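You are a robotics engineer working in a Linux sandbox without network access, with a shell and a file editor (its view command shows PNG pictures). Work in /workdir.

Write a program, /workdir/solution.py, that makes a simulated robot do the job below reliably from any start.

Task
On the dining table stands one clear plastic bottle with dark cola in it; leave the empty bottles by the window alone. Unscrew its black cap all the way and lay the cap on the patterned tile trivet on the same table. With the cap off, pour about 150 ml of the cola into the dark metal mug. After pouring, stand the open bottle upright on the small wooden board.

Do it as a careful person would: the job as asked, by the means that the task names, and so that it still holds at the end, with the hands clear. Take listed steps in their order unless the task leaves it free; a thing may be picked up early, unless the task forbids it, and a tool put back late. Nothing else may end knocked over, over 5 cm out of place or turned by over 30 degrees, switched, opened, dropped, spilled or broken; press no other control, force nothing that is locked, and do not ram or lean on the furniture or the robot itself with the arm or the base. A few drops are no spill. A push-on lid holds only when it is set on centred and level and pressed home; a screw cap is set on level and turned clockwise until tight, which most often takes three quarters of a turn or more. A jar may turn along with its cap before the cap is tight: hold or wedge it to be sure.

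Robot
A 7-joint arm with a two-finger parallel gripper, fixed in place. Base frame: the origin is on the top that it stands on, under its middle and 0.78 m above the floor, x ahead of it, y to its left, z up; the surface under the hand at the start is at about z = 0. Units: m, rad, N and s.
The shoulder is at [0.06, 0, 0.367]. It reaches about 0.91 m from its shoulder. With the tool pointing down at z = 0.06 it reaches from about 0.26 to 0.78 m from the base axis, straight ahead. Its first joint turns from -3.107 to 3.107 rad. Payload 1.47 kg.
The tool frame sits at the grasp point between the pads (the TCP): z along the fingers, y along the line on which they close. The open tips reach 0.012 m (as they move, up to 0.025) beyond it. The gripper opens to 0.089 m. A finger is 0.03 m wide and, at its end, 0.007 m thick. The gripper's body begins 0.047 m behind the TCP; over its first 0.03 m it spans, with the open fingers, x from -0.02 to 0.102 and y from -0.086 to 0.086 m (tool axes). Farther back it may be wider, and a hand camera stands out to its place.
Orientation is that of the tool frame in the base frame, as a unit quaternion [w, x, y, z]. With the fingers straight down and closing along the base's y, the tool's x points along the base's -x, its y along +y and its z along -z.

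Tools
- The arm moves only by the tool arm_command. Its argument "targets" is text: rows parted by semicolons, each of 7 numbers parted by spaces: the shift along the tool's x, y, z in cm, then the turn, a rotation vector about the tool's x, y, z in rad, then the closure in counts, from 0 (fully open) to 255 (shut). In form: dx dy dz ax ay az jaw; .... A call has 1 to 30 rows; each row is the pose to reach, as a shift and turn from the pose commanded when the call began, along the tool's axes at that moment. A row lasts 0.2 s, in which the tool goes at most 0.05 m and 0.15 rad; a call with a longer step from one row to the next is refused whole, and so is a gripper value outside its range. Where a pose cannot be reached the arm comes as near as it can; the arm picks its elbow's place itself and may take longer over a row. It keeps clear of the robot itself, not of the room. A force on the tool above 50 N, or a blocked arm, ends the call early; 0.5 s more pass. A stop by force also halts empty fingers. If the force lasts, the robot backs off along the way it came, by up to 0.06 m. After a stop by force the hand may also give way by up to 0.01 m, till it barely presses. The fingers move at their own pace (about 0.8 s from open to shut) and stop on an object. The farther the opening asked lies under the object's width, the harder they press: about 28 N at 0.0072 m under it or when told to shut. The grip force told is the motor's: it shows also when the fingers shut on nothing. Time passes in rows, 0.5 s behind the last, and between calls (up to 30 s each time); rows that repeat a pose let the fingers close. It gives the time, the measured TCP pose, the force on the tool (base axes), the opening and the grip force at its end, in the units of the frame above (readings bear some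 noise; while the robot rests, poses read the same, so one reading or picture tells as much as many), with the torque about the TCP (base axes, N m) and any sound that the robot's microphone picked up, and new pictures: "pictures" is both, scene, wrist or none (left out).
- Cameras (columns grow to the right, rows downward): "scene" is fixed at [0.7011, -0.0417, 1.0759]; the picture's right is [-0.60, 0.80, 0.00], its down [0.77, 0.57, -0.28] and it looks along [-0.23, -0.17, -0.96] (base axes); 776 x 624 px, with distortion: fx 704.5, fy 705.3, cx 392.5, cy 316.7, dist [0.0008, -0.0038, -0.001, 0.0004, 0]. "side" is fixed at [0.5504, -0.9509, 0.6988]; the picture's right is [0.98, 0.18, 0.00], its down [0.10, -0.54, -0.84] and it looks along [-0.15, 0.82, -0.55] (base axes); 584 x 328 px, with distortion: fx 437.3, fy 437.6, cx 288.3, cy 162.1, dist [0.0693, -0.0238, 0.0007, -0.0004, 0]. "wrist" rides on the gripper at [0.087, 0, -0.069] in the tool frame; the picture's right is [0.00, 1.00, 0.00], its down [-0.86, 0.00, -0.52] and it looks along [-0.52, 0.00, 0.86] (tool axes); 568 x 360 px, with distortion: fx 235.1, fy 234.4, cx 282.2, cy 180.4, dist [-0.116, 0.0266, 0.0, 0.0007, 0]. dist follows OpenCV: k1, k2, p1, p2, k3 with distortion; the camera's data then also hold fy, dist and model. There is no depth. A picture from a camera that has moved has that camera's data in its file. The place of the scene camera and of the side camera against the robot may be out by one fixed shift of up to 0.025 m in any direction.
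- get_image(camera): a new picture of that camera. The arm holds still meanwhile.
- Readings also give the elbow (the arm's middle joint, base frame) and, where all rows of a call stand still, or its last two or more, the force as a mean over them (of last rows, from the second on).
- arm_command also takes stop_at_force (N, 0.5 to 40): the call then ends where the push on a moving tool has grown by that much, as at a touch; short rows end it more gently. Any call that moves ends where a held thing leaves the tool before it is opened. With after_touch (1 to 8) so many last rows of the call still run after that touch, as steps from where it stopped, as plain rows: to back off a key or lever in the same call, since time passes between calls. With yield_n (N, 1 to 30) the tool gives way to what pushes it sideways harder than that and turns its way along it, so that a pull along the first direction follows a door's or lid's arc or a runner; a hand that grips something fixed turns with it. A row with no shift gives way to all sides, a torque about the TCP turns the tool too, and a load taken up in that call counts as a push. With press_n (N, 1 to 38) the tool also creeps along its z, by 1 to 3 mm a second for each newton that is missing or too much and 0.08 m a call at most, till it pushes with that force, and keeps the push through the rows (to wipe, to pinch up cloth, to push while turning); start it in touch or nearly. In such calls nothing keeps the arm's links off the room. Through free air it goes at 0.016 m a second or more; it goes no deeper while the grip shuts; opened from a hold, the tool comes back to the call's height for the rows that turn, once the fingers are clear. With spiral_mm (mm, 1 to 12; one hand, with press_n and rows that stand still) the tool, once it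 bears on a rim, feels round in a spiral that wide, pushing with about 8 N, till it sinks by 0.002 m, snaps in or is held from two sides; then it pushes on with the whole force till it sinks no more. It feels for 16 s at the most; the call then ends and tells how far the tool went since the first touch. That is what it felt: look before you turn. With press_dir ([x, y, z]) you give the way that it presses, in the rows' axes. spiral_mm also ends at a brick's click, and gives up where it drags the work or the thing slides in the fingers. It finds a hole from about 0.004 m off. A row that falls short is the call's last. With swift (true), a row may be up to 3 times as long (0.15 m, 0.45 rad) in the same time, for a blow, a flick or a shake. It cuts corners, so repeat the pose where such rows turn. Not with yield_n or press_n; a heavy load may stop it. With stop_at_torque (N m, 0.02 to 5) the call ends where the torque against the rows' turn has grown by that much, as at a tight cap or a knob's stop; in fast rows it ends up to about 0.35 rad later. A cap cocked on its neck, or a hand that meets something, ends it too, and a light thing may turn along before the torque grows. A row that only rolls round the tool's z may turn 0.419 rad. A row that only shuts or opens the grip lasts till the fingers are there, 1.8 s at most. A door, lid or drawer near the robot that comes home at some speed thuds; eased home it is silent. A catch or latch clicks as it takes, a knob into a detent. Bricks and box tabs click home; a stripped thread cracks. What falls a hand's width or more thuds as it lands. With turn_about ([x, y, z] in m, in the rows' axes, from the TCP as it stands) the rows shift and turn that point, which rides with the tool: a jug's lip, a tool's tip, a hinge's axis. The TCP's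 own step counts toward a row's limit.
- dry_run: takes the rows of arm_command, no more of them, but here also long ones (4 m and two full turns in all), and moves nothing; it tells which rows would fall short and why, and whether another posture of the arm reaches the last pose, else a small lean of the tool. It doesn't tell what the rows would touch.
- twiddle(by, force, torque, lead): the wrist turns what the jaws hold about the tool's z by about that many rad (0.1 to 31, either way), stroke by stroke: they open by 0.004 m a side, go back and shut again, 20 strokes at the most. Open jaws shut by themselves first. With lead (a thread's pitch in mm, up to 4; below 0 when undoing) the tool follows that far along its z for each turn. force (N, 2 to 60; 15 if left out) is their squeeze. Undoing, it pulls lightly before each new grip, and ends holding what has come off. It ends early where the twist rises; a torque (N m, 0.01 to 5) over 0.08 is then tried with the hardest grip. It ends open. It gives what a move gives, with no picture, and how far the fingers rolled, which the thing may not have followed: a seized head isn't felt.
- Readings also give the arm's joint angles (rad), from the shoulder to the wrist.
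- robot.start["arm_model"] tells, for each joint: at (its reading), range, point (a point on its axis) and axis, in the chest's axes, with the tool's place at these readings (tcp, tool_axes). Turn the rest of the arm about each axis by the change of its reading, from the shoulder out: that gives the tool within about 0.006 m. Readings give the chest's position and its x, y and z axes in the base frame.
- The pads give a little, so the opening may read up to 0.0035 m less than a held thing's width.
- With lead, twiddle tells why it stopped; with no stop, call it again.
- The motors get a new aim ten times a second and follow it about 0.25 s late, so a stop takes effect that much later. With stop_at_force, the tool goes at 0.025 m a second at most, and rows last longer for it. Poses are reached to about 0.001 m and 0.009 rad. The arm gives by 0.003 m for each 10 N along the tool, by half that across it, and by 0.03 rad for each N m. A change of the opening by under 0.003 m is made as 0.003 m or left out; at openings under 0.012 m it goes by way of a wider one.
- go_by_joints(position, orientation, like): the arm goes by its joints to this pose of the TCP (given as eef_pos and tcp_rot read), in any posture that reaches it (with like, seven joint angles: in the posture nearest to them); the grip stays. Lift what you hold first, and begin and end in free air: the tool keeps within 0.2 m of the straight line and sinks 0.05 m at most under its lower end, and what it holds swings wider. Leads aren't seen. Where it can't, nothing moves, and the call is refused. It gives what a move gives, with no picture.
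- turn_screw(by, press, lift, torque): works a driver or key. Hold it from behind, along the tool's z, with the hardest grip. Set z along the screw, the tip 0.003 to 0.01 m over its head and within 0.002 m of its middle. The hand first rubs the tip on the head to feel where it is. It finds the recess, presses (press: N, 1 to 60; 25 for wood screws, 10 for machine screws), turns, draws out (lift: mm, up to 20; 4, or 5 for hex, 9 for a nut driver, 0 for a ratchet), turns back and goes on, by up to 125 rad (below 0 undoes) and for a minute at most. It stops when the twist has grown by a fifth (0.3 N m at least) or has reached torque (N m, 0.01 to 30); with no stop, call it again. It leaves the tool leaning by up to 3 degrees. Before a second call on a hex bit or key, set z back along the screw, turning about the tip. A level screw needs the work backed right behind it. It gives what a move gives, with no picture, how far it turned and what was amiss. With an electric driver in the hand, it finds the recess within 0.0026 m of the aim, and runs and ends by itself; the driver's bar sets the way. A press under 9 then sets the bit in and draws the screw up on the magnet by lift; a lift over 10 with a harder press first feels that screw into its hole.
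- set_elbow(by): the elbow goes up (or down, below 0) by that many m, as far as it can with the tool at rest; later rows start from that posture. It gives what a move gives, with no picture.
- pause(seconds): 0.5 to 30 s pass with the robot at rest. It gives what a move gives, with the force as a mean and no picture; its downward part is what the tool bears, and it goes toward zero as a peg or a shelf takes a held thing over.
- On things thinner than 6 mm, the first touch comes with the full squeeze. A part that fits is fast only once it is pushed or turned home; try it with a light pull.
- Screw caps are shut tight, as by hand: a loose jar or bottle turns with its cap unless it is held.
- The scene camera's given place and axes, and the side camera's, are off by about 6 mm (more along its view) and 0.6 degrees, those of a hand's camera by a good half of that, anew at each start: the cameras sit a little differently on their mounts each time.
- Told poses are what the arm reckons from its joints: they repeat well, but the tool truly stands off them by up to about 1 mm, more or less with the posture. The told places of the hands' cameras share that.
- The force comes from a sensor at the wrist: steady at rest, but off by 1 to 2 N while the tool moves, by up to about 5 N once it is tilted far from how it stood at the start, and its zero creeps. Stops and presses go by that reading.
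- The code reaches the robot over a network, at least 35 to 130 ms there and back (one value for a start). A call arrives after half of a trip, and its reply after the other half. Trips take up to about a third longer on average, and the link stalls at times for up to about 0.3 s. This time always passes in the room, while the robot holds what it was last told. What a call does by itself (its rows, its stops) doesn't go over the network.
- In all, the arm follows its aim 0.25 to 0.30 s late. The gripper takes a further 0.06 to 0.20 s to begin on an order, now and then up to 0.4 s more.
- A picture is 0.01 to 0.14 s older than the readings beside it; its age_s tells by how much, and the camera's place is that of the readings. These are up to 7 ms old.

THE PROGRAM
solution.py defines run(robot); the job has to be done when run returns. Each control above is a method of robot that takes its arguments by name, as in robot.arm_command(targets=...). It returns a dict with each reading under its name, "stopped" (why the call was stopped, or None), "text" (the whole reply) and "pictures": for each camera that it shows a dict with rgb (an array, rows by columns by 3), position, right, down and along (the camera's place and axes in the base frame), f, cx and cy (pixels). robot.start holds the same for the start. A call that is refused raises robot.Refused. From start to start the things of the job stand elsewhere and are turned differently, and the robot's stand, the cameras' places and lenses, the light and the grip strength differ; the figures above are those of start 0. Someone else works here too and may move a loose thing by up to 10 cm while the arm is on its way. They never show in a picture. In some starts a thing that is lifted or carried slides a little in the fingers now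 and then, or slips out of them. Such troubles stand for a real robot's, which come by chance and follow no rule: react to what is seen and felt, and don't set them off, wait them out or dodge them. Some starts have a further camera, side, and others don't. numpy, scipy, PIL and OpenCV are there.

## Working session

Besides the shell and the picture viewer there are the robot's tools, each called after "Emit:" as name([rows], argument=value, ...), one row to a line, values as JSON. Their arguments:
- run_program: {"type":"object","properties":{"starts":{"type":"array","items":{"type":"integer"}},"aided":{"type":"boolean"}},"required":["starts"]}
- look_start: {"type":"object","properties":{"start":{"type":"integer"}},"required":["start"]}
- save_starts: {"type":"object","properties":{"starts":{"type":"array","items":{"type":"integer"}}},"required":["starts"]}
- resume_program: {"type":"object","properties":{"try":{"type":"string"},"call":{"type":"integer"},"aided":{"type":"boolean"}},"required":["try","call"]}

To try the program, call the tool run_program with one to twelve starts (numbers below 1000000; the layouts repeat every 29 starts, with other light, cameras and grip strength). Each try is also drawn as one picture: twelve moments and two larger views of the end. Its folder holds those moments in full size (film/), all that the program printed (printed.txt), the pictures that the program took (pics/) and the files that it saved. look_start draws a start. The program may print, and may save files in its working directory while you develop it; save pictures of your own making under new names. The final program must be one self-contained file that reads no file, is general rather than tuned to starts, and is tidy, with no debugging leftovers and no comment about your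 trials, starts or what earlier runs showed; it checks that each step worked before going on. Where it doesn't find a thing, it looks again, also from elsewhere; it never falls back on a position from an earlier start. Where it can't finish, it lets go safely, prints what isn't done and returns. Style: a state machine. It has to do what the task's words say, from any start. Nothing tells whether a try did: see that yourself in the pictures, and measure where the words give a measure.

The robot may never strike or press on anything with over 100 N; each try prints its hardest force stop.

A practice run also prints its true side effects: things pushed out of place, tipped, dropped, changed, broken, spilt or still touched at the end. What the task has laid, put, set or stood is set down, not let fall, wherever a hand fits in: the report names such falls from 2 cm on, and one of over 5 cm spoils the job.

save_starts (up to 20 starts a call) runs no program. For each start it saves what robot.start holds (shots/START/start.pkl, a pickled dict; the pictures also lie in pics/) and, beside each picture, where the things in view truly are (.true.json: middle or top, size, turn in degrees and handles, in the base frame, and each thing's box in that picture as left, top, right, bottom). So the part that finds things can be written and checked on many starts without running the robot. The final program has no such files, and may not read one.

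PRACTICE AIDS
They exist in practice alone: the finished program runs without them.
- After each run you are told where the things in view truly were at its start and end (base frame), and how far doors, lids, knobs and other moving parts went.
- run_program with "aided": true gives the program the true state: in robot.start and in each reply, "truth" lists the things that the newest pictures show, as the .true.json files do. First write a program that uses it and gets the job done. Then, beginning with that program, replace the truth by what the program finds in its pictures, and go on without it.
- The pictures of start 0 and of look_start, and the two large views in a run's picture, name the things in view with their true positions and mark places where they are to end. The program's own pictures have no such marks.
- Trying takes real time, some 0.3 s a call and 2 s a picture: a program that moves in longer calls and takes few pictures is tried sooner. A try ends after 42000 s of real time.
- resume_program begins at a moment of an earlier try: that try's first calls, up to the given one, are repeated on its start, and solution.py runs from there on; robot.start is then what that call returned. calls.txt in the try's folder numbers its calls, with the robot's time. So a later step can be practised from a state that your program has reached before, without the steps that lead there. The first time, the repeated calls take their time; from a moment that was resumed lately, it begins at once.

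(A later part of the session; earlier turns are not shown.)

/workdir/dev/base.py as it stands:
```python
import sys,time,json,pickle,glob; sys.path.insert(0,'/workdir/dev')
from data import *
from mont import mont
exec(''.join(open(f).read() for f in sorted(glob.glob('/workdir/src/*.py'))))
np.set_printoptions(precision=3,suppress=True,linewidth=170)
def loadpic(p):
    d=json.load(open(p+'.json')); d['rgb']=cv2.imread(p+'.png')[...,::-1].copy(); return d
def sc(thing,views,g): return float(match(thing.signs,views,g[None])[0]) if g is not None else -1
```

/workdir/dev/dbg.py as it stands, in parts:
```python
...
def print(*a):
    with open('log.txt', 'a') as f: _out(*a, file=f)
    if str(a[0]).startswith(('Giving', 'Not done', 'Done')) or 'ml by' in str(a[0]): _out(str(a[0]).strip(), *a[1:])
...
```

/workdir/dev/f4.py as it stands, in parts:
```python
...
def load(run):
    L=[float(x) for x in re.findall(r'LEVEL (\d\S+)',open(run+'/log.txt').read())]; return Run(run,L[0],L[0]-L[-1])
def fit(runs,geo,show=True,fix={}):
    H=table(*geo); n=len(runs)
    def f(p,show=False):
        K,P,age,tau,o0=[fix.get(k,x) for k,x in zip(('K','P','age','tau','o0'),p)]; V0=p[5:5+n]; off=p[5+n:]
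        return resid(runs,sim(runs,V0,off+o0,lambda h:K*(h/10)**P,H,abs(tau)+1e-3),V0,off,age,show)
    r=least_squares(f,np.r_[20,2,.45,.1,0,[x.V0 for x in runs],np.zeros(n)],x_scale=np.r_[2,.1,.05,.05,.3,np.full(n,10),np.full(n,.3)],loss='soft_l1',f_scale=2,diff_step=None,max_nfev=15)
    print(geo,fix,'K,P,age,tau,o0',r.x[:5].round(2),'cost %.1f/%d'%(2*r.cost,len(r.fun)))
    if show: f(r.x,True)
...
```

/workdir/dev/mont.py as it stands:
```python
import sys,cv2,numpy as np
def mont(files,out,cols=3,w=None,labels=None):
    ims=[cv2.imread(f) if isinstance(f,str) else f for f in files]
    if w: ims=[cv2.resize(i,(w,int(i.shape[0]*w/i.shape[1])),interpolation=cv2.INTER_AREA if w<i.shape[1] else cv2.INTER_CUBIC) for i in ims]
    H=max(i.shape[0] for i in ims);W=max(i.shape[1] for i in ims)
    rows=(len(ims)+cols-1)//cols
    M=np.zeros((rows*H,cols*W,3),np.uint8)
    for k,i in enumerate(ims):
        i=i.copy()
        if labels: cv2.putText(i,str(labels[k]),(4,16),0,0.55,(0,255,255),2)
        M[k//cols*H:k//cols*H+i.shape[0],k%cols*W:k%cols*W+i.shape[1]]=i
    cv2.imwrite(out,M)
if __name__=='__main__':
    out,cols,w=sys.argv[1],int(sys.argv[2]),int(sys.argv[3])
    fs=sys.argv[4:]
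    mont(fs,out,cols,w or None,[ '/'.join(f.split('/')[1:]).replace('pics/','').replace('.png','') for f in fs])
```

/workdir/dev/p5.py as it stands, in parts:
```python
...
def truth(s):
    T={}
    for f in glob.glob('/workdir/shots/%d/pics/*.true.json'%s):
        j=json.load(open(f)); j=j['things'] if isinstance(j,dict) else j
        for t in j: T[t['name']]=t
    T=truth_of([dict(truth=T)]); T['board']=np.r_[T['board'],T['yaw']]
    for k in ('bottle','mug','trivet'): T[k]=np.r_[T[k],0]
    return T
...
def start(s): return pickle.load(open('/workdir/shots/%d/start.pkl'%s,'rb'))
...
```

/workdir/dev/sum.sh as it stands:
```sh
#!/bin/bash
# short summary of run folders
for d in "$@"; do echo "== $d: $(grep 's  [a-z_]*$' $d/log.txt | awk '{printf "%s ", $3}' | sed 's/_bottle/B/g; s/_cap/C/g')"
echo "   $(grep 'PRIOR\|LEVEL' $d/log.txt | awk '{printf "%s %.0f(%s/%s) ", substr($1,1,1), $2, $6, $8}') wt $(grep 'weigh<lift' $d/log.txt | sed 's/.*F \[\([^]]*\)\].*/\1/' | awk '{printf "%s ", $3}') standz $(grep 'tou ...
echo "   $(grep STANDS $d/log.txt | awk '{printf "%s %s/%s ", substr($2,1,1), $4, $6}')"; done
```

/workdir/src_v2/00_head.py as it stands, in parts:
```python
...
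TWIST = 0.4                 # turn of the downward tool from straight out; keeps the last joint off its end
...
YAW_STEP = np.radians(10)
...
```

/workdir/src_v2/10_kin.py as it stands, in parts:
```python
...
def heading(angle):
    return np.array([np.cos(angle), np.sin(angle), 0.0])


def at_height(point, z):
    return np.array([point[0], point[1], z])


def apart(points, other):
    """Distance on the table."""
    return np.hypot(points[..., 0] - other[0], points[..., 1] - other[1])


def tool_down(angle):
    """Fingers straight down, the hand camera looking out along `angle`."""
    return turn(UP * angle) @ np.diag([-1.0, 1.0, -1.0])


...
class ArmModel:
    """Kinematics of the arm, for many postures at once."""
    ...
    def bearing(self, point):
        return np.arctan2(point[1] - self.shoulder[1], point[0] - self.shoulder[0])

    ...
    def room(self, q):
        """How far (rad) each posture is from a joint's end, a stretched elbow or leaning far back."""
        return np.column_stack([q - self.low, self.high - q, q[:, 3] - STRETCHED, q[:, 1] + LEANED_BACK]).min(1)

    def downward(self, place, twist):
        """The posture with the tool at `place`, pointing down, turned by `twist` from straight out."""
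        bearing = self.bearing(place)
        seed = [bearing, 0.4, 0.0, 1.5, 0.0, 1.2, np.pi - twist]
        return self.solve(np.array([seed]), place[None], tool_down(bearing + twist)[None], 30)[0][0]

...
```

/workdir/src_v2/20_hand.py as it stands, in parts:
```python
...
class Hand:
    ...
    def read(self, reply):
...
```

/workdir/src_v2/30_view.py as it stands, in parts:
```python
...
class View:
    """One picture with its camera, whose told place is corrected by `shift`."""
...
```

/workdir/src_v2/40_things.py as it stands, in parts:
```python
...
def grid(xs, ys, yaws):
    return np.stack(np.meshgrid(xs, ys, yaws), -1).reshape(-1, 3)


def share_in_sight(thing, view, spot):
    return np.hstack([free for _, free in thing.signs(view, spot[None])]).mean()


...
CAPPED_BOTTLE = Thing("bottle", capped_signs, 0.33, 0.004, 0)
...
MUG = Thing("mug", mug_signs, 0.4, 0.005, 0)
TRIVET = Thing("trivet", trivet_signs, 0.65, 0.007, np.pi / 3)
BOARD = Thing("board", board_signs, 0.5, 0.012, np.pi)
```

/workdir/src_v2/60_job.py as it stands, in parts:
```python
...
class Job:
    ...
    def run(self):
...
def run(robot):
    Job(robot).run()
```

```bash
cd /workdir; python3 dev/mont.py view/a.png 3 500 runs/017_start114/pics/0{03,06,09,33,36,39}_wrist.png
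```

```text
(no output)
```

View /workdir/view/a.png

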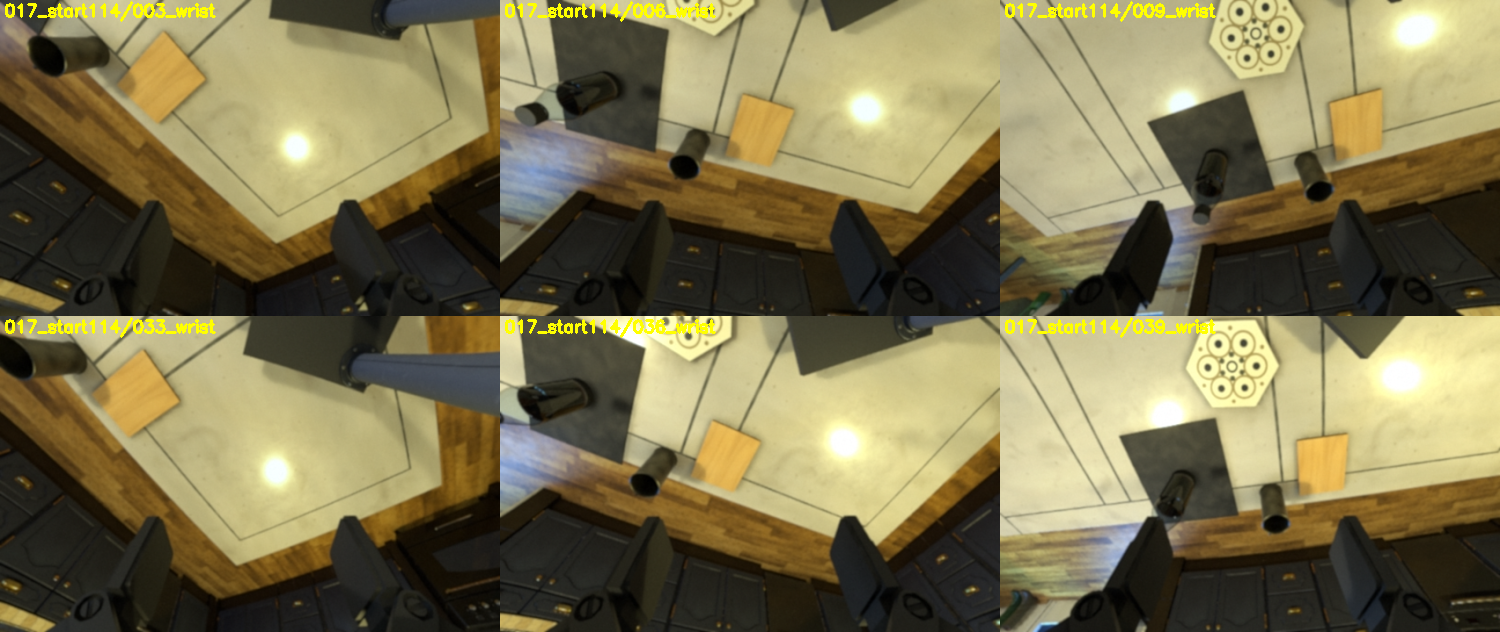

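```bash
cd /workdir; cat > dev/s2.py <<'E'
exec(open('/workdir/dev/p5.py').read().split("if __name__")[0])
from multiprocessing import Pool
def first_survey(run):
    W=[(f[:-5],json.load(open(f))) for f in sorted(glob.glob(run+'/pics/*_wrist.json'))][1:]
    W=[(f,j) for f,j in W if j['position'][2]>0.55]
    return [View(loadpic(f)) for f,_ in W[:3]]
def one(run):
    s=int(run.split('start')[1]); T=truth(s%29); V=first_survey(run); out=[]
    for th in (CAPPED_BOTTLE,MUG,BOARD,TRIVET):
        span=np.arange(-.6,.6,th.step); yaws=np.arange(0,th.period,YAW_STEP) if th.period else [0.]
        mid=np.array([.4,.2 if s%29 else -.2]); G=grid(mid[0]+span,mid[1]+span,yaws); G=G[apart(G,mid)<.6]
        tot,seen=np.zeros(len(G)),np.zeros(len(G))
        for i in range(0,len(G),4000):
            for v in V:
                f,fr=(np.hstack(e) for e in zip(*th.signs(v,G[i:i+4000]))); tot[i:i+4000]+=(f*fr).mean(1); seen[i:i+4000]+=fr.mean(1)
        d=apart(G,T[th.name]); near=d<.03; far=d>.08
        if th is CAPPED_BOTTLE: far&=apart(G,T['mug'])>.08
        if th is MUG: far&=apart(G,T['bottle'])>.08
        r=[]
        for L in (2.1,1.4,1.0,0.8):
            S=tot/np.maximum(seen,L); r+=[S[near].max(),S[far].max()]
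        out.append(r+[seen[near][ (tot/np.maximum(seen,1))[near].argmax()]])
    return run,np.array(out)
if __name__=='__main__':
    runs=sorted(glob.glob('runs/01[3567]_start*'))
    R=Pool(4).map(one,runs); A=np.array([r for _,r in R])
    for k,n in enumerate(('bottle','mug','board','trivet')):
        print(n,'min true / max false for floors 2.1,1.4,1.0,0.8:',[(round(A[:,k,2*j].min(),2),round(A[:,k,2*j+1].max(),2)) for j in range(4)],'least seen',np.sort(A[:,k,8])[:6])
        print('    worst margin', [round((A[:,k,2*j]-A[:,k,2*j+1]).min(),2) for j in range(4)])
E
nproc; time python3 dev/s2.py
```

```text
2
bottle min true / max false for floors 2.1,1.4,1.0,0.8: [(np.float64(0.4), np.float64(0.3)), (np.float64(0.4), np.float64(0.36)), (np.float64(0.4), np.float64(0.41)), (np.float64(0.4), np.float64(0.41))] least seen [2.   2.04 2.12 2.12 2.13 2.13]
    worst margin [np.float64(0.17), np.float64(0.12), np.float64(0.12), np.float64(0.12)]
mug min true / max false for floors 2.1,1.4,1.0,0.8: [(np.float64(0.52), np.float64(0.27)), (np.float64(0.52), np.float64(0.34)), (np.float64(0.52), np.float64(0.45)), (np.float64(0.52), np.float64(0.45))] least seen [2.676 2.98  3.    3.    3.    3.   ]
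    worst margin [np.float64(0.31), np.float64(0.29), np.float64(0.2), np.float64(0.13)]
board min true / max false for floors 2.1,1.4,1.0,0.8: [(np.float64(0.66), np.float64(0.39)), (np.float64(0.66), np.float64(0.39)), (np.float64(0.66), np.float64(0.39)), (np.float64(0.66), np.float64(0.39))] least seen [2.662 3.    3.    3.    3.    3.   ]
    worst margin [np.float64(0.31), np.float64(0.31), np.float64(0.31), np.float64(0.31)]
trivet min true / max false for floors 2.1,1.4,1.0,0.8: [(np.float64(0.49), np.float64(0.46)), (np.float64(0.73), np.float64(0.59)), (np.float64(0.78), np.float64(0.63)), (np.float64(0.78), np.float64(0.78))] least seen [1.09  1.758 1.778 1.778 1.778 1.778]
    worst margin [np.float64(0.2), np.float64(0.25), np.float64(0.18), np.float64(0.09)]
real	3m2.495s
user	5m55.096s
sys	0m4.687s
```

```bash
cd /workdir; cat > dev/s3.py <<'E'
exec(open('/workdir/dev/p5.py').read().split("if __name__")[0])
st=start(0); M=ArmModel(st); V=View(st['pictures']['wrist'])
w,x,y,z=st['tcp_rot']; R0=Rotation.from_quat([x,y,z,w]).as_matrix(); p0=np.array(st['eef_pos'])
off=R0.T@(V.origin-p0); ax=V.axes@R0
V.free[225:]=0   # fingers
def view(b,r,h=0.5):
    R=tool_down(b+TWIST); p=at_height(M.shoulder,h)+r*heading(b); V.origin=p+R@off; V.axes=ax@R.T; return V
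C=[]
for s in range(40):
    sc_=View(start(s)['pictures']['scene']); C.append((M.bearing(sc_.origin-sc_.axes[2]*sc_.origin[2]/sc_.axes[2,2]),truth(s)))
for run in sorted(glob.glob('runs/01[3567]_start*')):
    sc_=View(loadpic(run+'/pics/000_scene')); C.append((M.bearing(sc_.origin-sc_.axes[2]*sc_.origin[2]/sc_.axes[2,2]),truth(int(run.split('start')[1])%29)))
for r,h in ((0.36,.5),(0.32,.5),(0.3,.5),(0.32,.55)):
  for B in ([.45,-.15,-.75],[.25,-.25,-.75],[.2,-.3,-.8],[.1,-.35,-.8],[.3,-.1,-.5,-.9]):
    A=np.array([[sum(share_in_sight(th,view(b0+b,r,h),np.r_[T[th.name][:2],0]) for b in B) for th in (CAPPED_BOTTLE,MUG,BOARD,TRIVET)] for b0,T in C])
    print(r,h,B,'min',A.min(0),'mean',A.mean(0))
for r in (.36,.32,.3): q=M.downward(at_height(M.shoulder,.5)+r*heading(0),TWIST); print(r,q,M.room(q[None]))
E
python3 dev/s3.py
```

```text
0.36 0.5 [0.45, -0.15, -0.75] min [1.083 1.795 2.61  1.139] mean [1.464 2.821 2.985 2.043]
0.36 0.5 [0.25, -0.25, -0.75] min [1.316 1.628 2.61  1.389] mean [1.706 2.789 2.985 2.356]
0.36 0.5 [0.2, -0.3, -0.8] min [1.201 1.495 2.536 1.417] mean [1.726 2.777 2.974 2.442]
0.36 0.5 [0.1, -0.35, -0.8] min [0.973 1.572 2.536 1.444] mean [1.749 2.754 2.974 2.589]
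0.36 0.5 [0.3, -0.1, -0.5, -0.9] min [1.822 1.891 3.321 1.778] mean [2.21  3.69  3.904 3.18 ]
0.32 0.5 [0.45, -0.15, -0.75] min [0.85  1.506 2.786 1.486] mean [1.308 2.639 2.995 2.346]
0.32 0.5 [0.25, -0.25, -0.75] min [0.878 1.423 2.786 1.528] mean [1.515 2.569 2.995 2.66 ]
0.32 0.5 [0.2, -0.3, -0.8] min [0.827 1.351 2.679 1.639] mean [1.526 2.567 2.99  2.725]
0.32 0.5 [0.1, -0.35, -0.8] min [0.728 1.126 2.679 1.805] mean [1.523 2.519 2.99  2.845]
0.32 0.5 [0.3, -0.1, -0.5, -0.9] min [1.378 1.564 3.481 2.397] mean [1.939 3.438 3.96  3.567]
0.3 0.5 [0.45, -0.15, -0.75] min [0.788 1.439 2.893 1.5  ] mean [1.236 2.517 2.991 2.469]
0.3 0.5 [0.25, -0.25, -0.75] min [0.763 1.121 2.893 1.75 ] mean [1.429 2.415 2.991 2.775]
0.3 0.5 [0.2, -0.3, -0.8] min [0.728 1.11  2.752 1.861] mean [1.441 2.41  2.991 2.829]
0.3 0.5 [0.1, -0.35, -0.8] min [0.654 0.864 2.752 2.058] mean [1.411 2.352 2.991 2.923]
0.3 0.5 [0.3, -0.1, -0.5, -0.9] min [1.111 1.554 3.549 2.472] mean [1.81  3.259 3.972 3.7  ]
0.32 0.55 [0.45, -0.15, -0.75] min [1.325 2.012 3.    1.5  ] mean [1.712 2.858 3.    2.4  ]
0.32 0.55 [0.25, -0.25, -0.75] min [1.433 1.821 3.    1.611] mean [1.91  2.833 3.    2.705]
0.32 0.55 [0.2, -0.3, -0.8] min [1.285 1.823 2.893 1.753] mean [1.876 2.829 2.998 2.773]
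0.32 0.55 [0.1, -0.35, -0.8] min [1.027 1.848 2.893 1.924] mean [1.828 2.813 2.998 2.877]
0.32 0.55 [0.3, -0.1, -0.5, -0.9] min [1.855 2.492 3.607 2.444] mean [2.459 3.778 3.989 3.623]
0.36 [-0.    -0.367  0.     1.908  0.     1.6    2.742] [0.313]
0.32 [-0.    -0.496  0.     2.009  0.     1.629  2.742] [0.313]
0.3 [-0.    -0.561  0.     2.054  0.     1.648  2.742] [0.313]
```

```bash
cd /workdir; cat dev/f1.py dev/f4.py dev/f5.py dev/f6.py dev/f7.py; bash dev/sum.sh runs/017_*
```

```text
exec(open('/workdir/dev/base.py').read())
import re
def parse(run):
    import os
    txt=open(run+('/log.txt' if os.path.exists(run+'/log.txt') else '/printed.txt')).read(); out=[]; tilt=None
    for l in txt.split('\n'):
        m=re.match(r'\s+\. (\S+) (\S+) \[(.*?)\] F \[(.*?)\] M \[(.*?)\] w (\S+) (\S+) q \[(.*?)\]',l)
        if m: out.append(dict(t=float(m[1]),who=m[2],p=np.array(m[3].split(),float),F=np.array(m[4].split(),float),M=np.array(m[5].split(','),float),w=float(m[6]),q=np.array(m[8].split(),float),tilt=tilt))
        m=re.match(r'\s+tilt (\S+) -> (\S+)',l)
        if m: tilt=float(m[2])
    return out
if __name__=='__main__':
    st=pickle.load(open('shots/0/start.pkl','rb')); model=ArmModel(st)
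    for s in (29,34,37,38,39,40,53):
        R=[r for r in parse('runs/013_start%d'%s) if r['who'].startswith('weigh<dose') and r['tilt']<74]
        F=np.array([r['F'] for r in R]); M=np.array([r['M'] for r in R]); T=model.forward(np.array([r['q'] for r in R]))[1]
        z=T[:,:,2]; a=z*[1,1,0]; a/=np.linalg.norm(a,axis=1)[:,None]; n=np.cross(UP,a)
        ok=np.abs(np.diff([r['t'] for r in R]))<3
        d=lambda x: np.std(np.diff(x,axis=0)[ok],axis=0)/2**.5
        print(s,len(R),'noise F',d(F),'M',d(M),' Mn by L:',[ '%.4f'%d(np.sum((M+np.cross(L*z,F))*n,1)) for L in (0,.1,.15,.18,.2,.22,.25,.3)])
"""global fit of the flow law"""
import sys,re; sys.path.insert(0,'/workdir/dev')
from f1 import parse
import numpy as np
from scipy.optimize import least_squares
from scipy.interpolate import RegularGridInterpolator as RGI
def vol(tilt,h,rn,zs,zn,R=0.039,z0=0.002,H=0.248):
    z=np.arange(z0,H,0.001)+0.0005; r=np.interp(z,[0,zs,zn,H],[R,R,rn,rn]); t=np.radians(tilt)
    x0=(z*np.cos(t)-(H*np.cos(t)-rn*np.sin(t)+h[:,None]))/np.sin(t); u=np.clip(x0/r,-1,1)
    return np.sum(r*r*(np.arccos(u)-u*np.sqrt(1-u*u)),1)*0.001*1e6
TT=np.arange(50,104,1.); VV=np.arange(-50,950,5.)
def table(rn,zs,zn):
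    h=np.arange(-0.06,0.08,0.001); return np.array([np.interp(VV,vol(t,h,rn,zs,zn)+1e-3*h,h) for t in TT])*1000
def timeline(run):
    R=parse(run); ev=[]
    for i,r in enumerate(R):
        if r['who'].startswith('tilt') or r['who'].startswith('follow<tilt'): ev.append(('m',R[i-1]['t'],r['t'],R[i+1]['tilt'] if i+1<len(R) else 0))
        elif r['who'].startswith('weigh') and ev and ev[-1][3]!=0 and [e for e in ev if e[0]=='m'][-1][3]>50: ev.append(('w',R[i-1]['t'],r['t'],-r['F'][2]))
    return ev
class Run:
    def __init__(s,run,V0,gone,tmax=1e9):
        s.name=run[-8:]; s.V0=V0; s.gone=gone; ev=[e for e in timeline(run) if e[2]<tmax]; ts=[ev[0][1]]; an=[0]
        for e in ev:
            if e[0]=='m': ts+=[max(e[1]+0.3,e[2]-0.25-0.2*(int(abs(e[3]-an[-1])/3.5)+1)),e[2]-0.25]; an+=[an[-1],e[3]]
        s.T=np.arange(ts[0],ev[-1][2]+1,0.05); s.A=np.interp(s.T,ts,an); k=s.A>58; k=np.convolve(k,np.ones(61),'same')>0; s.T=s.T[k]; s.A=s.A[k]
        s.D=np.array([(a[2],b[2],100*(a[3]-b[3]),b[2]-b[1]) for a,b in zip(ev,ev[1:]) if a[0]==b[0]=='w' and b[2]-a[2]<2.5]); s.ev=ev
def sim(runs,V0,off,law,H,tau):
    n=max(len(r.T) for r in runs); A=np.array([np.pad(r.A,(0,n-len(r.A))) for r in runs])+off[:,None]; V=np.empty(A.shape); v=V0.copy(); q=0*v
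    fa=np.clip(A-TT[0],0,len(TT)-1.001); ia=fa.astype(int); fa-=ia
    for i in range(n):
        V[:,i]=v; fv=np.clip((v-VV[0])/5,0,len(VV)-1.001); iv=fv.astype(int); fv-=iv; a=ia[:,i]; f=fa[:,i]
        h=(H[a,iv]*(1-fv)+H[a,iv+1]*fv)*(1-f)+(H[a+1,iv]*(1-fv)+H[a+1,iv+1]*fv)*f
        q=q+(law(np.maximum(h,0))-q)*(1-np.exp(-0.05/tau)); v=v-0.05*q
    return V
def resid(runs,V,V0,off,age,show=False):
    out=[]
    for r,v,v0,o in zip(runs,V,V0,off):
        v=v[:len(r.T)]; mod=np.interp(r.D[:,0]-age,r.T,v)-np.interp(r.D[:,1]-age,r.T,v); e=(r.D[:,2]-mod)/np.hypot(2.3*np.sqrt(r.D[:,1]-r.D[:,0]),0.03*mod)
        out+=[e,[(v0-r.V0)/10,o/0.7]]+([[(v0-v[-1]-r.gone)/4]] if r.gone else [])
        if show: print(r.name,'V0 %.0f (%.0f) off %.2f gone %.0f (%s) chi %.0f/%d'%(v0,r.V0,o,v0-v[-1],r.gone,e@e,len(e)),' '.join('%.0f/%.0f'%x for x in zip(r.D[:,2],mod) if x[1]>9))
    return np.concatenate(out)
def load(run):
    L=[float(x) for x in re.findall(r'LEVEL (\d\S+)',open(run+'/log.txt').read())]; return Run(run,L[0],L[0]-L[-1])
def fit(runs,geo,show=True,fix={}):
    H=table(*geo); n=len(runs)
    def f(p,show=False):
        K,P,age,tau,o0=[fix.get(k,x) for k,x in zip(('K','P','age','tau','o0'),p)]; V0=p[5:5+n]; off=p[5+n:]
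        return resid(runs,sim(runs,V0,off+o0,lambda h:K*(h/10)**P,H,abs(tau)+1e-3),V0,off,age,show)
    r=least_squares(f,np.r_[20,2,.45,.1,0,[x.V0 for x in runs],np.zeros(n)],x_scale=np.r_[2,.1,.05,.05,.3,np.full(n,10),np.full(n,.3)],loss='soft_l1',f_scale=2,diff_step=None,max_nfev=15)
    print(geo,fix,'K,P,age,tau,o0',r.x[:5].round(2),'cost %.1f/%d'%(2*r.cost,len(r.fun)))
    if show: f(r.x,True)
if __name__=='__main__':
    runs=[load('runs/016_start%d'%s) for s in (103,104,105)]+[Run('runs/016_start102',600,None,146)]
    for geo in ((.015,.155,.215),(.015,.172,.228)): fit(runs,geo)
exec(open('/workdir/dev/f4.py').read().split("if __name__")[0])
old=[Run('runs/013_start%d'%s,4778*a,4778*(a-b)) for s,a,b in((29,.1494,.113),(34,.1212,.0929),(37,.1365,.1094),(38,.1242,.0917),(39,.1233,.0866),(40,.1491,.1109),(53,.1551,.1244))]
new=[load('runs/016_start%d'%s) for s in (103,104,105)]+[Run('runs/016_start102',600,None,146)]
x=[Run('runs/014_start40',4778*.1491,None)]
if __name__=='__main__':
    fit(old+new+x,(.015,.155,.215))
    for geo in ((.015,.172,.228),(.013,.155,.215),(.015,.165,.22)): fit(old+new+x,geo,False)
"""replay Flow on logged pours"""
exec(open('/workdir/dev/f1.py').read().split("if __name__")[0])
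import f4
def replay(run,V0):
    ev=f4.timeline(run); fl=Flow(V0,ev[0][1]); a=0
    for e in ev:
        if e[0]=='m': fl.tilted(e[3],int(abs(e[3]-a)/3.5)+1,e[2]); a=e[3]
        else: fl.weigh(e[3],e[2])
    return fl.likely(fl.gone),fl.likely(fl.held)-V0
def cases(pats):
    out=[]
    for run in sorted(sum((glob.glob(p) for p in pats),[])):
        L=[float(x) for x in re.findall(r'LEVEL (\d\S+)',open(run+'/log.txt').read())]
        if len(L)>1 and L[0]-L[-1]>60: out.append((run,L[0],L[0]-L[-1]))
    return out
if __name__=='__main__':
    C=[('runs/013_start%d'%s,4778*a,4778*(a-b)) for s,a,b in((29,.1494,.113),(34,.1212,.0929),(37,.1365,.1094),(38,.1242,.0917),(39,.1233,.0866),(40,.1491,.1109),(53,.1551,.1244))]+cases(['runs/016_*'])
    for run,V0,g in C: t=time.time(); print(run,'level %.0f'%g,'flow %.0f  held-prior %.0f'%replay(run,V0),'%.2fs'%(time.time()-t))
"""offline simulation of Job.dose"""
exec(open('/workdir/dev/base.py').read())
import f4, types
H=f4.table(.014,.16,.218)
from scipy.interpolate import RegularGridInterpolator as RGI
class Fake:
    def __init__(s,rng,V):
        s.rng=rng; s.V=s.V0=V; s.q=0; s.t=0; s.a=0; s.time=0; s.off=rng.normal(0.1,.35); s.K=23.5*rng.normal(1,.04); s.lat=rng.uniform(.035,.13); s.err=0; s.walk=0; s.hist=[]; s.peak=0
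    def run(s,T,to=None):
        n=max(int(round(T/.02)),1); a0=s.a
        for i in range(n):
            if to is not None: s.a=a0+(to-a0)*(i+1)/n
            x=min(max(s.a+s.off-50,0),52.99); k=int(x); h=np.interp(s.V,f4.VV,H[k])*(1-x+k)+np.interp(s.V,f4.VV,H[k+1])*(x-k)
            s.q+=(s.K*(max(h,0)/10)**2-s.q)*(1-np.exp(-T/n/.21)); s.V-=s.q*T/n; s.peak=max(s.peak,s.q)
        s.t+=T; s.walk+=s.rng.normal(0,2.3*T**.5)
    def net(s): return s.lat/2*s.rng.uniform(1,1.6)+(s.rng.uniform(0,.3) if s.rng.random()<.05 else 0)
    def tilt(s): return s.a
    def holds(s,w): return True
    def follow(s,tilts):
        s.run(s.net()+.27); s.run(.2*len(tilts),tilts[-1]+s.rng.normal(0,.25)); s.run(.23); s.time=s.t; s.run(s.net()); s.err=s.rng.normal(0,12)
    def weigh(s,sec=1.):
        s.run(s.net()+sec+.5-.41); w=(s.V+s.err+s.walk+s.rng.normal(0,1)+(s.rng.normal(0,12) if s.rng.random()<.03 else 0))/100; s.run(.41); s.time=s.t; s.run(s.net()); return w
def trial(rng,bias=0,sd=10,wanted=150):
    global time,pour_pose
    j=Job.__new__(Job); h=j.hand=Fake(rng,rng.uniform(560,780)); time=types.SimpleNamespace(sleep=h.run); pour_pose=lambda t:t; way=Way(0,[],())
    fl=Flow(h.V+bias+rng.normal(0,sd),0); j.tilt(way,fl,55); t0=h.t; j.dose(way,fl,wanted); t1=h.t; j.tilt(way,fl,0)
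    return h.V0-h.V,fl.likely(fl.gone),t1-t0,h.peak
if __name__=='__main__':
    for LAST_HEAD in (.002,.0035,.005,.007):
        for bias,sd in((0,10),(0,35),(-80,10),(150,10)):
            rng=np.random.default_rng(1); R=np.array([trial(rng,bias,sd) for _ in range(60)])
            print(LAST_HEAD,bias,sd,'true %.0f +- %.1f  [%.0f %.0f]  est %.0f  time %.1f peak %.0f'%(R[:,0].mean(),R[:,0].std(),R[:,0].min(),R[:,0].max(),*R[:,1:].mean(0)))
== runs/017_start106: survey gripC loosenC unscrewC layC back_off survey gripB liftB carryB pour carryB standB survey 
   L 737(0.92/0.58) P 737(/) L 597(0.73/0.21)  wt -9.04 -8.98  standz 0.147 weight:146 level:140  MISS: 
   m 1.00/0.74 b 1.00/0.89 m 0.59/0.53 m 0.15/0.95 m 0.59/0.55 b 1.00/0.91 m 0.82/0.77 b 0.65/0.83 
== runs/017_start107: survey gripC loosenC unscrewC layC back_off survey gripB liftB carryB pour carryB standB survey 
   L 625(0.87/0.40) P 625(/) L 452(0.95/0.38)  wt -7.07 -6.98  standz 0.1469 weight:150 level:173  MISS: 
   m 1.00/0.90 b 1.00/0.89 m 0.00/0.04 m 0.86/0.92 m 0.00/0.02 b 0.82/0.87 m 1.00/0.87 b 0.61/0.89 
== runs/017_start108: survey gripC loosenC unscrewC layC back_off survey gripB liftB carryB pour carryB standB survey 
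   L 719(0.93/0.47) P 719(/) L 582(0.61/0.33)  wt -9.01 -9.02  standz 0.1533 weight:143 level:136  MISS: 
   m 1.00/0.77 b 1.00/0.88 m 0.00/0.00 m 0.43/0.71 m 0.00/0.00 b 1.00/0.88 m 1.00/0.77 b 0.32/0.90 
== runs/017_start109: survey gripC loosenC unscrewC layC back_off survey gripB liftB carryB pour carryB standB survey 
   L 743(0.91/0.53) P 743(/) L 604(0.90/0.36)  wt -9.22 -9.11  standz 0.1464 weight:151 level:139  MISS: board board board 
   m 1.00/0.73 b 1.00/0.89 m 0.00/0.00 m 0.71/0.81 m 0.00/0.00 b 0.55/0.83 m 1.00/0.67 b 0.43/0.91 
== runs/017_start110: survey gripC loosenC unscrewC layC back_off survey gripB liftB carryB pour carryB standB survey 
   L 625(0.91/0.31) P 625(/) L 458(0.73/0.58)  wt -7.91 -7.8  standz 0.1467 weight:149 level:168  MISS: 
   m 1.00/0.92 b 1.00/0.88 m 0.54/0.64 m 0.57/0.90 m 0.56/0.62 b 1.00/0.88 m 1.00/0.87 b 0.50/0.88 
== runs/017_start111: survey gripC loosenC unscrewC layC back_off survey gripB liftB carryB pour carryB standB survey 
   L 716(0.83/0.34) P 716(/) L 561(0.96/0.41)  wt -8.86 -8.95  standz 0.1601 weight:149 level:155  MISS: 
   m 1.00/0.87 b 1.00/0.88 m 0.43/0.87 m 0.92/0.90 m 0.45/0.86 b 0.75/0.88 m 1.00/0.90 b 0.70/0.89 
== runs/017_start112: survey gripC loosenC unscrewC layC back_off survey gripB liftB carryB pour carryB standB survey 
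   L 567(0.94/0.34) P 567(/) L 418(0.84/0.32)  wt -7.23 -7.3  standz 0.1472 weight:151 level:149  MISS: 
   m 1.00/0.86 b 1.00/0.88 m 0.00/0.08 m 0.51/0.83 m 0.00/0.13 b 1.00/0.88 m 1.00/0.87 b 0.07/0.88 
== runs/017_start113: survey gripC loosenC unscrewC layC back_off survey gripB liftB carryB pour carryB standB survey 
   L 783(0.89/0.57) P 783(/) L 641(0.92/0.41)  wt -9.39 -9.55  standz 0.1476 weight:149 level:142  MISS: 
   m 1.00/0.87 b 1.00/0.89 m 0.00/0.05 m 0.62/0.86 m 0.00/0.07 b 0.64/0.89 m 1.00/0.78 b 0.61/0.90 
== runs/017_start114: survey 
    wt  standz   MISS: trivet trivet trivet trivet 
   
== runs/017_start115: survey gripC loosenC unscrewC layC back_off survey gripB liftB carryB pour carryB standB survey 
   L 598(0.90/0.36) P 598(/) L 438(0.87/0.33)  wt -7.87 -7.54  standz 0.1496 weight:150 level:161  MISS: 
   m 1.00/0.81 b 1.00/0.88 m 0.00/0.00 m 0.66/0.91 m 0.00/0.00 b 0.86/0.87 m 1.00/0.74 b 0.50/0.89 
== runs/017_start116: survey gripC loosenC unscrewC layC back_off survey gripB liftB carryB pour carryB standB survey 
   L 654(0.92/0.45) P 654(/) L 507(0.88/0.41)  wt -7.97 -7.56  standz 0.1471 weight:148 level:148  MISS: 
   m 1.00/0.88 b 1.00/0.89 m 0.28/0.83 m 0.84/0.89 m 0.28/0.81 b 0.75/0.89 m 1.00/0.88 b 0.61/0.90 
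== runs/017_start117: survey gripC loosenC loosenC unscrewC layC back_off survey gripB liftB carryB pour carryB standB survey 
   L 756(0.94/0.64) P 756(/) L 607(0.95/0.42)  wt -9.41 -9.25  standz 0.1553 weight:150 level:149  MISS: 
   m 1.00/0.75 b 1.00/0.88 m 0.00/0.00 m 0.69/0.76 m 0.00/0.01 b 0.71/0.86 m 1.00/0.71 b 0.83/0.89 
```

```bash
cd /workdir; cat > dev/f9.py <<'E'
exec(open('/workdir/dev/f4.py').read().split("if __name__")[0])
new=[load('runs/017_start%d'%s) for s in range(106,118) if s!=114]+[load('runs/016_start%d'%s) for s in (103,104,105)]
if __name__=='__main__':
    fit(new,(.014,.155,.215))
E
time python3 dev/f9.py; for s in 107 108; do grep -A1 'PRIOR\|tilt \|flow w' runs/017_start$s/log.txt | grep -v '^--' | cut -c1-150; done
```

```text
(0.014, 0.155, 0.215) {} K,P,age,tau,o0 [11.96  2.81  0.39  0.34  1.37] cost 43.2/88
start106 V0 740 (737) off 0.56 gone 141 (140.4838553276369) chi 1/1 49/47
start107 V0 625 (625) off -0.19 gone 168 (173.45455606779677) chi 11/9 32/38 20/23 15/18 10/12 8/11
start108 V0 719 (719) off 0.09 gone 137 (136.18332914413793) chi 0/1 46/44
start109 V0 743 (743) off 0.14 gone 142 (139.0503465998039) chi 6/2 46/40 28/27
start110 V0 627 (625) off 0.30 gone 165 (167.7205211564646) chi 3/4 39/41 24/28 18/18 14/14
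start111 V0 715 (716) off -0.07 gone 155 (154.81894260596732) chi 2/3 41/40 22/24 19/17
start112 V0 567 (567) off 0.04 gone 149 (149.0849076946352) chi 1/3 40/41 28/26 19/18
start113 V0 782 (783) off -0.14 gone 142 (141.91736405547) chi 4/3 37/36 22/24 19/15
start115 V0 597 (598) off -0.20 gone 159 (160.55297751729944) chi 8/5 38/38 20/26 18/17 13/13 8/11
start116 V0 654 (654) off -0.05 gone 148 (147.65139896680216) chi 0/3 39/38 26/27 16/17
start117 V0 755 (756) off -0.16 gone 149 (149.08490769463515) chi 2/5 38/39 28/25 15/16 12/14 8/9
start103 V0 756 (755) off 0.29 gone 120 (118.98122441014152) chi 1/1 43/41
start104 V0 607 (608) off -0.28 gone 140 (140.48385532763712) chi 1/3 39/39 25/27 19/17
start105 V0 601 (603) off -0.28 gone 136 (136.18332914413793) chi 5/3 35/37 27/22 16/17
      PRIOR 625
   . 136.5 tilt<_tl<pour [0.4014 0.3119 0.2252] F [-0.16  0.41 -6.75] M [-0.17, -0.33, -0.14] w 0.0788 27.4 q [0.09 0.27 0.2  2.61 1.97 1.3  1.2 ]  
      tilt 55.00 -> 54.88 from 0.20 held 625 gone 0.0
      STANDS mug sight 0.86 borne 0.92 [0.002 0.002 0.   ]
      flow w 6.660 held 625 gone 0.0 rate 0.0
   . 140.1 tilt<_tl<dose<pour [0.3872 0.3152 0.1911] F [ 0.14  0.11 -7.15] M [-0.01, -0.25, -0.1] w 0.0788 28.0 q [0.03 0.49 0.21 2.55 1.91 1.42 1.57]
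      tilt 85.72 -> 85.59 from 54.87 held 625 gone 5.5
   . 141.1 weigh<dose<pour [0.3871 0.3151 0.1909] F [ 0.04 -0.03 -6.89] M [-0.02, -0.23, -0.1] w 0.0788 27.8 q [0.03 0.49 0.21 2.55 1.91 1.42 1.57]  
      flow w 6.890 held 618 gone 29.0 rate 33.3
   . 142.2 weigh<dose<pour [0.3871 0.3151 0.1909] F [ 0.04 -0.01 -6.57] M [-0.02, -0.23, -0.1] w 0.0788 27.8 q [0.03 0.49 0.21 2.55 1.91 1.42 1.57]  
      flow w 6.570 held 623 gone 61.7 rate 23.9
   . 143.2 weigh<dose<pour [0.3871 0.3151 0.1909] F [ 0.03 -0.04 -6.37] M [0.0, -0.22, -0.1] w 0.0788 27.4 q [0.03 0.49 0.21 2.55 1.91 1.42 1.57]  
      flow w 6.370 held 622 gone 81.8 rate 17.9
   . 144.3 weigh<dose<pour [0.3871 0.3151 0.1909] F [ 0.03 -0.03 -6.22] M [0.0, -0.22, -0.1] w 0.0788 28.0 q [0.03 0.49 0.21 2.55 1.91 1.42 1.57]  
      flow w 6.220 held 619 gone 97.6 rate 13.6
   . 145.3 weigh<dose<pour [0.3871 0.3151 0.191 ] F [ 0.04 -0.04 -6.12] M [0.0, -0.22, -0.1] w 0.0788 27.5 q [0.03 0.49 0.21 2.55 1.91 1.42 1.57]  
      flow w 6.120 held 618 gone 108.7 rate 10.9
   . 146.4 weigh<dose<pour [0.3871 0.3151 0.191 ] F [ 0.06 -0.06 -6.04] M [0.0, -0.22, -0.1] w 0.0788 27.8 q [0.03 0.49 0.21 2.55 1.91 1.42 1.57]  
      flow w 6.040 held 617 gone 118.3 rate 8.8
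   . 147.4 weigh<dose<pour [0.3871 0.3151 0.191 ] F [ 0.08 -0.07 -5.96] M [0.0, -0.21, -0.1] w 0.0788 27.8 q [0.03 0.49 0.21 2.55 1.91 1.42 1.57]  
      flow w 5.960 held 617 gone 126.4 rate 7.4
   . 148.5 weigh<dose<pour [0.3871 0.3151 0.191 ] F [ 0.07 -0.06 -5.89] M [-0.02, -0.21, -0.09] w 0.0788 27.8 q [0.03 0.49 0.21 2.55 1.91 1.42 1.57]  
      flow w 5.890 held 616 gone 133.7 rate 6.2
   . 149.6 weigh<dose<pour [0.3871 0.3151 0.191 ] F [ 0.08 -0.04 -5.84] M [-0.01, -0.21, -0.1] w 0.0788 27.5 q [0.03 0.49 0.21 2.55 1.91 1.42 1.57]  
      flow w 5.840 held 616 gone 139.7 rate 5.3
   . 150.6 weigh<dose<pour [0.3871 0.3151 0.191 ] F [ 0.08 -0.02 -5.8 ] M [0.0, -0.21, -0.1] w 0.0788 27.4 q [0.03 0.49 0.21 2.55 1.91 1.42 1.57]  
      flow w 5.800 held 616 gone 144.4 rate 4.6
   . 151.9 tilt<_tl<dose<pour [0.3866 0.3152 0.1846] F [-0.06  0.01 -5.35] M [-0.11, -0.29, -0.09] w 0.0788 27.5 q [0.04 0.49 0.2  2.55 1.92 1.4  1.45
      tilt 78.94 -> 78.96 from 85.67 held 616 gone 149.9
   . 157.1 tilt<_tl<pour [0.4823 0.2813 0.3402] F [-0.26  0.01 -5.75] M [0.05, -0.04, -0.15] w 0.0788 27.6 q [ 0.07 -0.07  0.19  2.51  1.92  1.04  0.6
      tilt 0.00 -> 0.27 from 78.96 held 616 gone 149.9
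 157.1 s  carry_bottle
      PRIOR 719
   . 135.9 tilt<_tl<pour [0.2635 0.3941 0.2238] F [-1.9   0.6  -7.44] M [-0.5, 0.12, 0.01] w 0.0793 27.4 q [ 0.23  0.43  0.31  2.36  1.4   1.37 -0.56]
      tilt 55.00 -> 53.95 from 0.40 held 719 gone 0.0
      STANDS mug sight 0.43 borne 0.71 [0.002 0.002 0.   ]
      flow w 7.640 held 719 gone 0.0 rate 0.0
   . 139.4 tilt<_tl<dose<pour [0.2746 0.4037 0.1884] F [-2.2   0.6  -7.14] M [-0.46, 0.14, -0.05] w 0.0793 27.4 q [ 0.2   0.64  0.32  2.27  1.43  1.39
      tilt 83.33 -> 83.55 from 54.67 held 719 gone 7.9
   . 140.5 weigh<dose<pour [0.2745 0.4037 0.1883] F [-2.04  0.69 -6.85] M [-0.48, 0.12, -0.02] w 0.0793 27.6 q [ 0.2   0.64  0.32  2.27  1.43  1.39 -1
      flow w 6.850 held 727 gone 44.3 rate 40.3
   . 141.6 weigh<dose<pour [0.2745 0.4037 0.1884] F [-2.03  0.71 -6.39] M [-0.42, 0.14, -0.03] w 0.0793 27.8 q [ 0.2   0.64  0.32  2.27  1.43  1.39 -1
      flow w 6.390 held 757 gone 98.9 rate 30.5
   . 143.5 tilt<_tl<dose<pour [0.272  0.404  0.1841] F [-1.9   0.9  -6.54] M [-0.46, 0.18, 0.02] w 0.0793 28.0 q [ 0.22  0.63  0.31  2.27  1.42  1.38 
      tilt 76.90 -> 76.82 from 83.51 held 757 gone 143.1
   . 148.6 tilt<_tl<pour [0.1997 0.3338 0.3403] F [-2.1   0.6  -5.94] M [-0.25, -0.19, 0.08] w 0.0793 27.8 q [ 0.18 -0.12  0.29  2.56  1.23  1.62  0.6
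      tilt 0.00 -> 0.63 from 76.82 held 757 gone 143.1
 148.6 s  carry_bottle
real	0m6.658s
user	0m6.569s
sys	0m0.126s
```

```bash
cd /workdir; cat dev/l4.py; python3 dev/l4.py runs/017_start{107,110,115,108}; grep -h 'find bottle\|LEVEL' runs/017_start{107,110}/log.txt
```

```text
exec(open('/workdir/dev/f1.py').read().split("if __name__")[0])
def levels(run):
    out=[]; W=[(f[:-5],json.load(open(f))) for f in sorted(glob.glob(run+'/pics/*_wrist.json'))]
    for m in re.finditer(r'LEVEL (\S+) level (\S+) score (\S+) second (\S+) spot \[(.*?)\] floor (\S+) origin \[(.*?)\]',open(run+'/log.txt').read()):
        o=np.array(m[7].split(),float); f,j=min(W,key=lambda w: np.linalg.norm(np.array(w[1]['position'])-o))
        out.append(dict(view=View(loadpic(f),o-np.array(j['position'])),f=f,level=float(m[2]),score=float(m[3]),second=float(m[4]),spot=np.array(m[5].split(),float),floor=float(m[6])))
    return out
if __name__=='__main__':
    ims=[];lab=[]
    for run in sys.argv[1:]:
        for L in levels(run):
            v=L['view']; im=((cv2.imread(L['f']+'.png')/255)**.6*255).astype(np.uint8); im=cv2.resize(im,None,fx=2,fy=2,interpolation=cv2.INTER_CUBIC); s=L['spot']
            fa=np.arctan2(v.origin[1]-s[1],v.origin[0]-s[0])
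            for rad,z,col in((.039,L['level'],(0,0,255)),(.04,0,(0,255,0)),(.04,.172,(0,255,0)),(.016,.248,(0,255,0))):
                for x in v.project(around(s[None],rad,fa+np.radians(np.arange(-75,76,10)),L['floor']+z))[0]*2+.5: cv2.circle(im,(int(x[0]),int(x[1])),1,col,-1)
            ims.append(im[::-1,::-1][:,380:760].copy()); lab.append('%s %.4f'%(run[-8:],L['level']))
    mont(ims,'view/l4.png',min(len(ims),4),labels=lab)
      find bottle 3 reach 0.6 [0.6902 0.1265 0.    ] 0.52 d=0.271 
      find bottle 1 reach 0.04 [0.692  0.1261 0.    ] 0.63 d=0.002 
      find bottle 1 reach 0.04 [0.6916 0.1289 0.    ] 0.63 d=0.003 
      find bottle 3 reach 0.14 [0.6882 0.1175 0.    ] 0.58 d=0.011 
      find bottle 1 reach 0.04 [0.6964 0.1251 0.    ] 0.53 d=0.005 
      find bottle 1 reach 0.04 [0.6912 0.1197 0.    ] 0.59 d=0.008 
      LEVEL 625.4876415778112 level 0.1309 score 0.87 second 0.40 spot [0.6953 0.1245 0.    ] floor 0.005 origin [ 0.5799 -0.0119  0.0691]
      LEVEL 452.0330855100145 level 0.0946 score 0.95 second 0.38 spot [0.392  0.4543 0.    ] floor 0.012 origin [0.3086 0.2963 0.077 ]
      find bottle 3 reach 0.14 [0.3878 0.4569 0.    ] 0.56 d=0.005 
      find bottle 3 reach 0.6 [0.6969 0.1299 0.    ] 0.53 d=0.239 
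      find bottle 1 reach 0.04 [0.6911 0.1239 0.    ] 0.66 d=0.008 
      find bottle 1 reach 0.04 [0.6967 0.1301 0.    ] 0.64 d=0.000 
      find bottle 3 reach 0.14 [0.6975 0.1254 0.    ] 0.57 d=0.004 
      find bottle 1 reach 0.04 [0.7011 0.1312 0.    ] 0.50 d=0.008 
      find bottle 1 reach 0.04 [0.7013 0.131  0.    ] 0.63 d=0.008 
      LEVEL 625.4876415778112 level 0.1309 score 0.91 second 0.31 spot [0.6962 0.125  0.    ] floor 0.005 origin [ 0.5808 -0.011   0.066 ]
      LEVEL 457.76712042134665 level 0.0958 score 0.73 second 0.58 spot [0.3851 0.4601 0.    ] floor 0.012 origin [0.3035 0.3006 0.074 ]
      find bottle 3 reach 0.14 [0.3857 0.4625 0.    ] 0.56 d=0.002 
```

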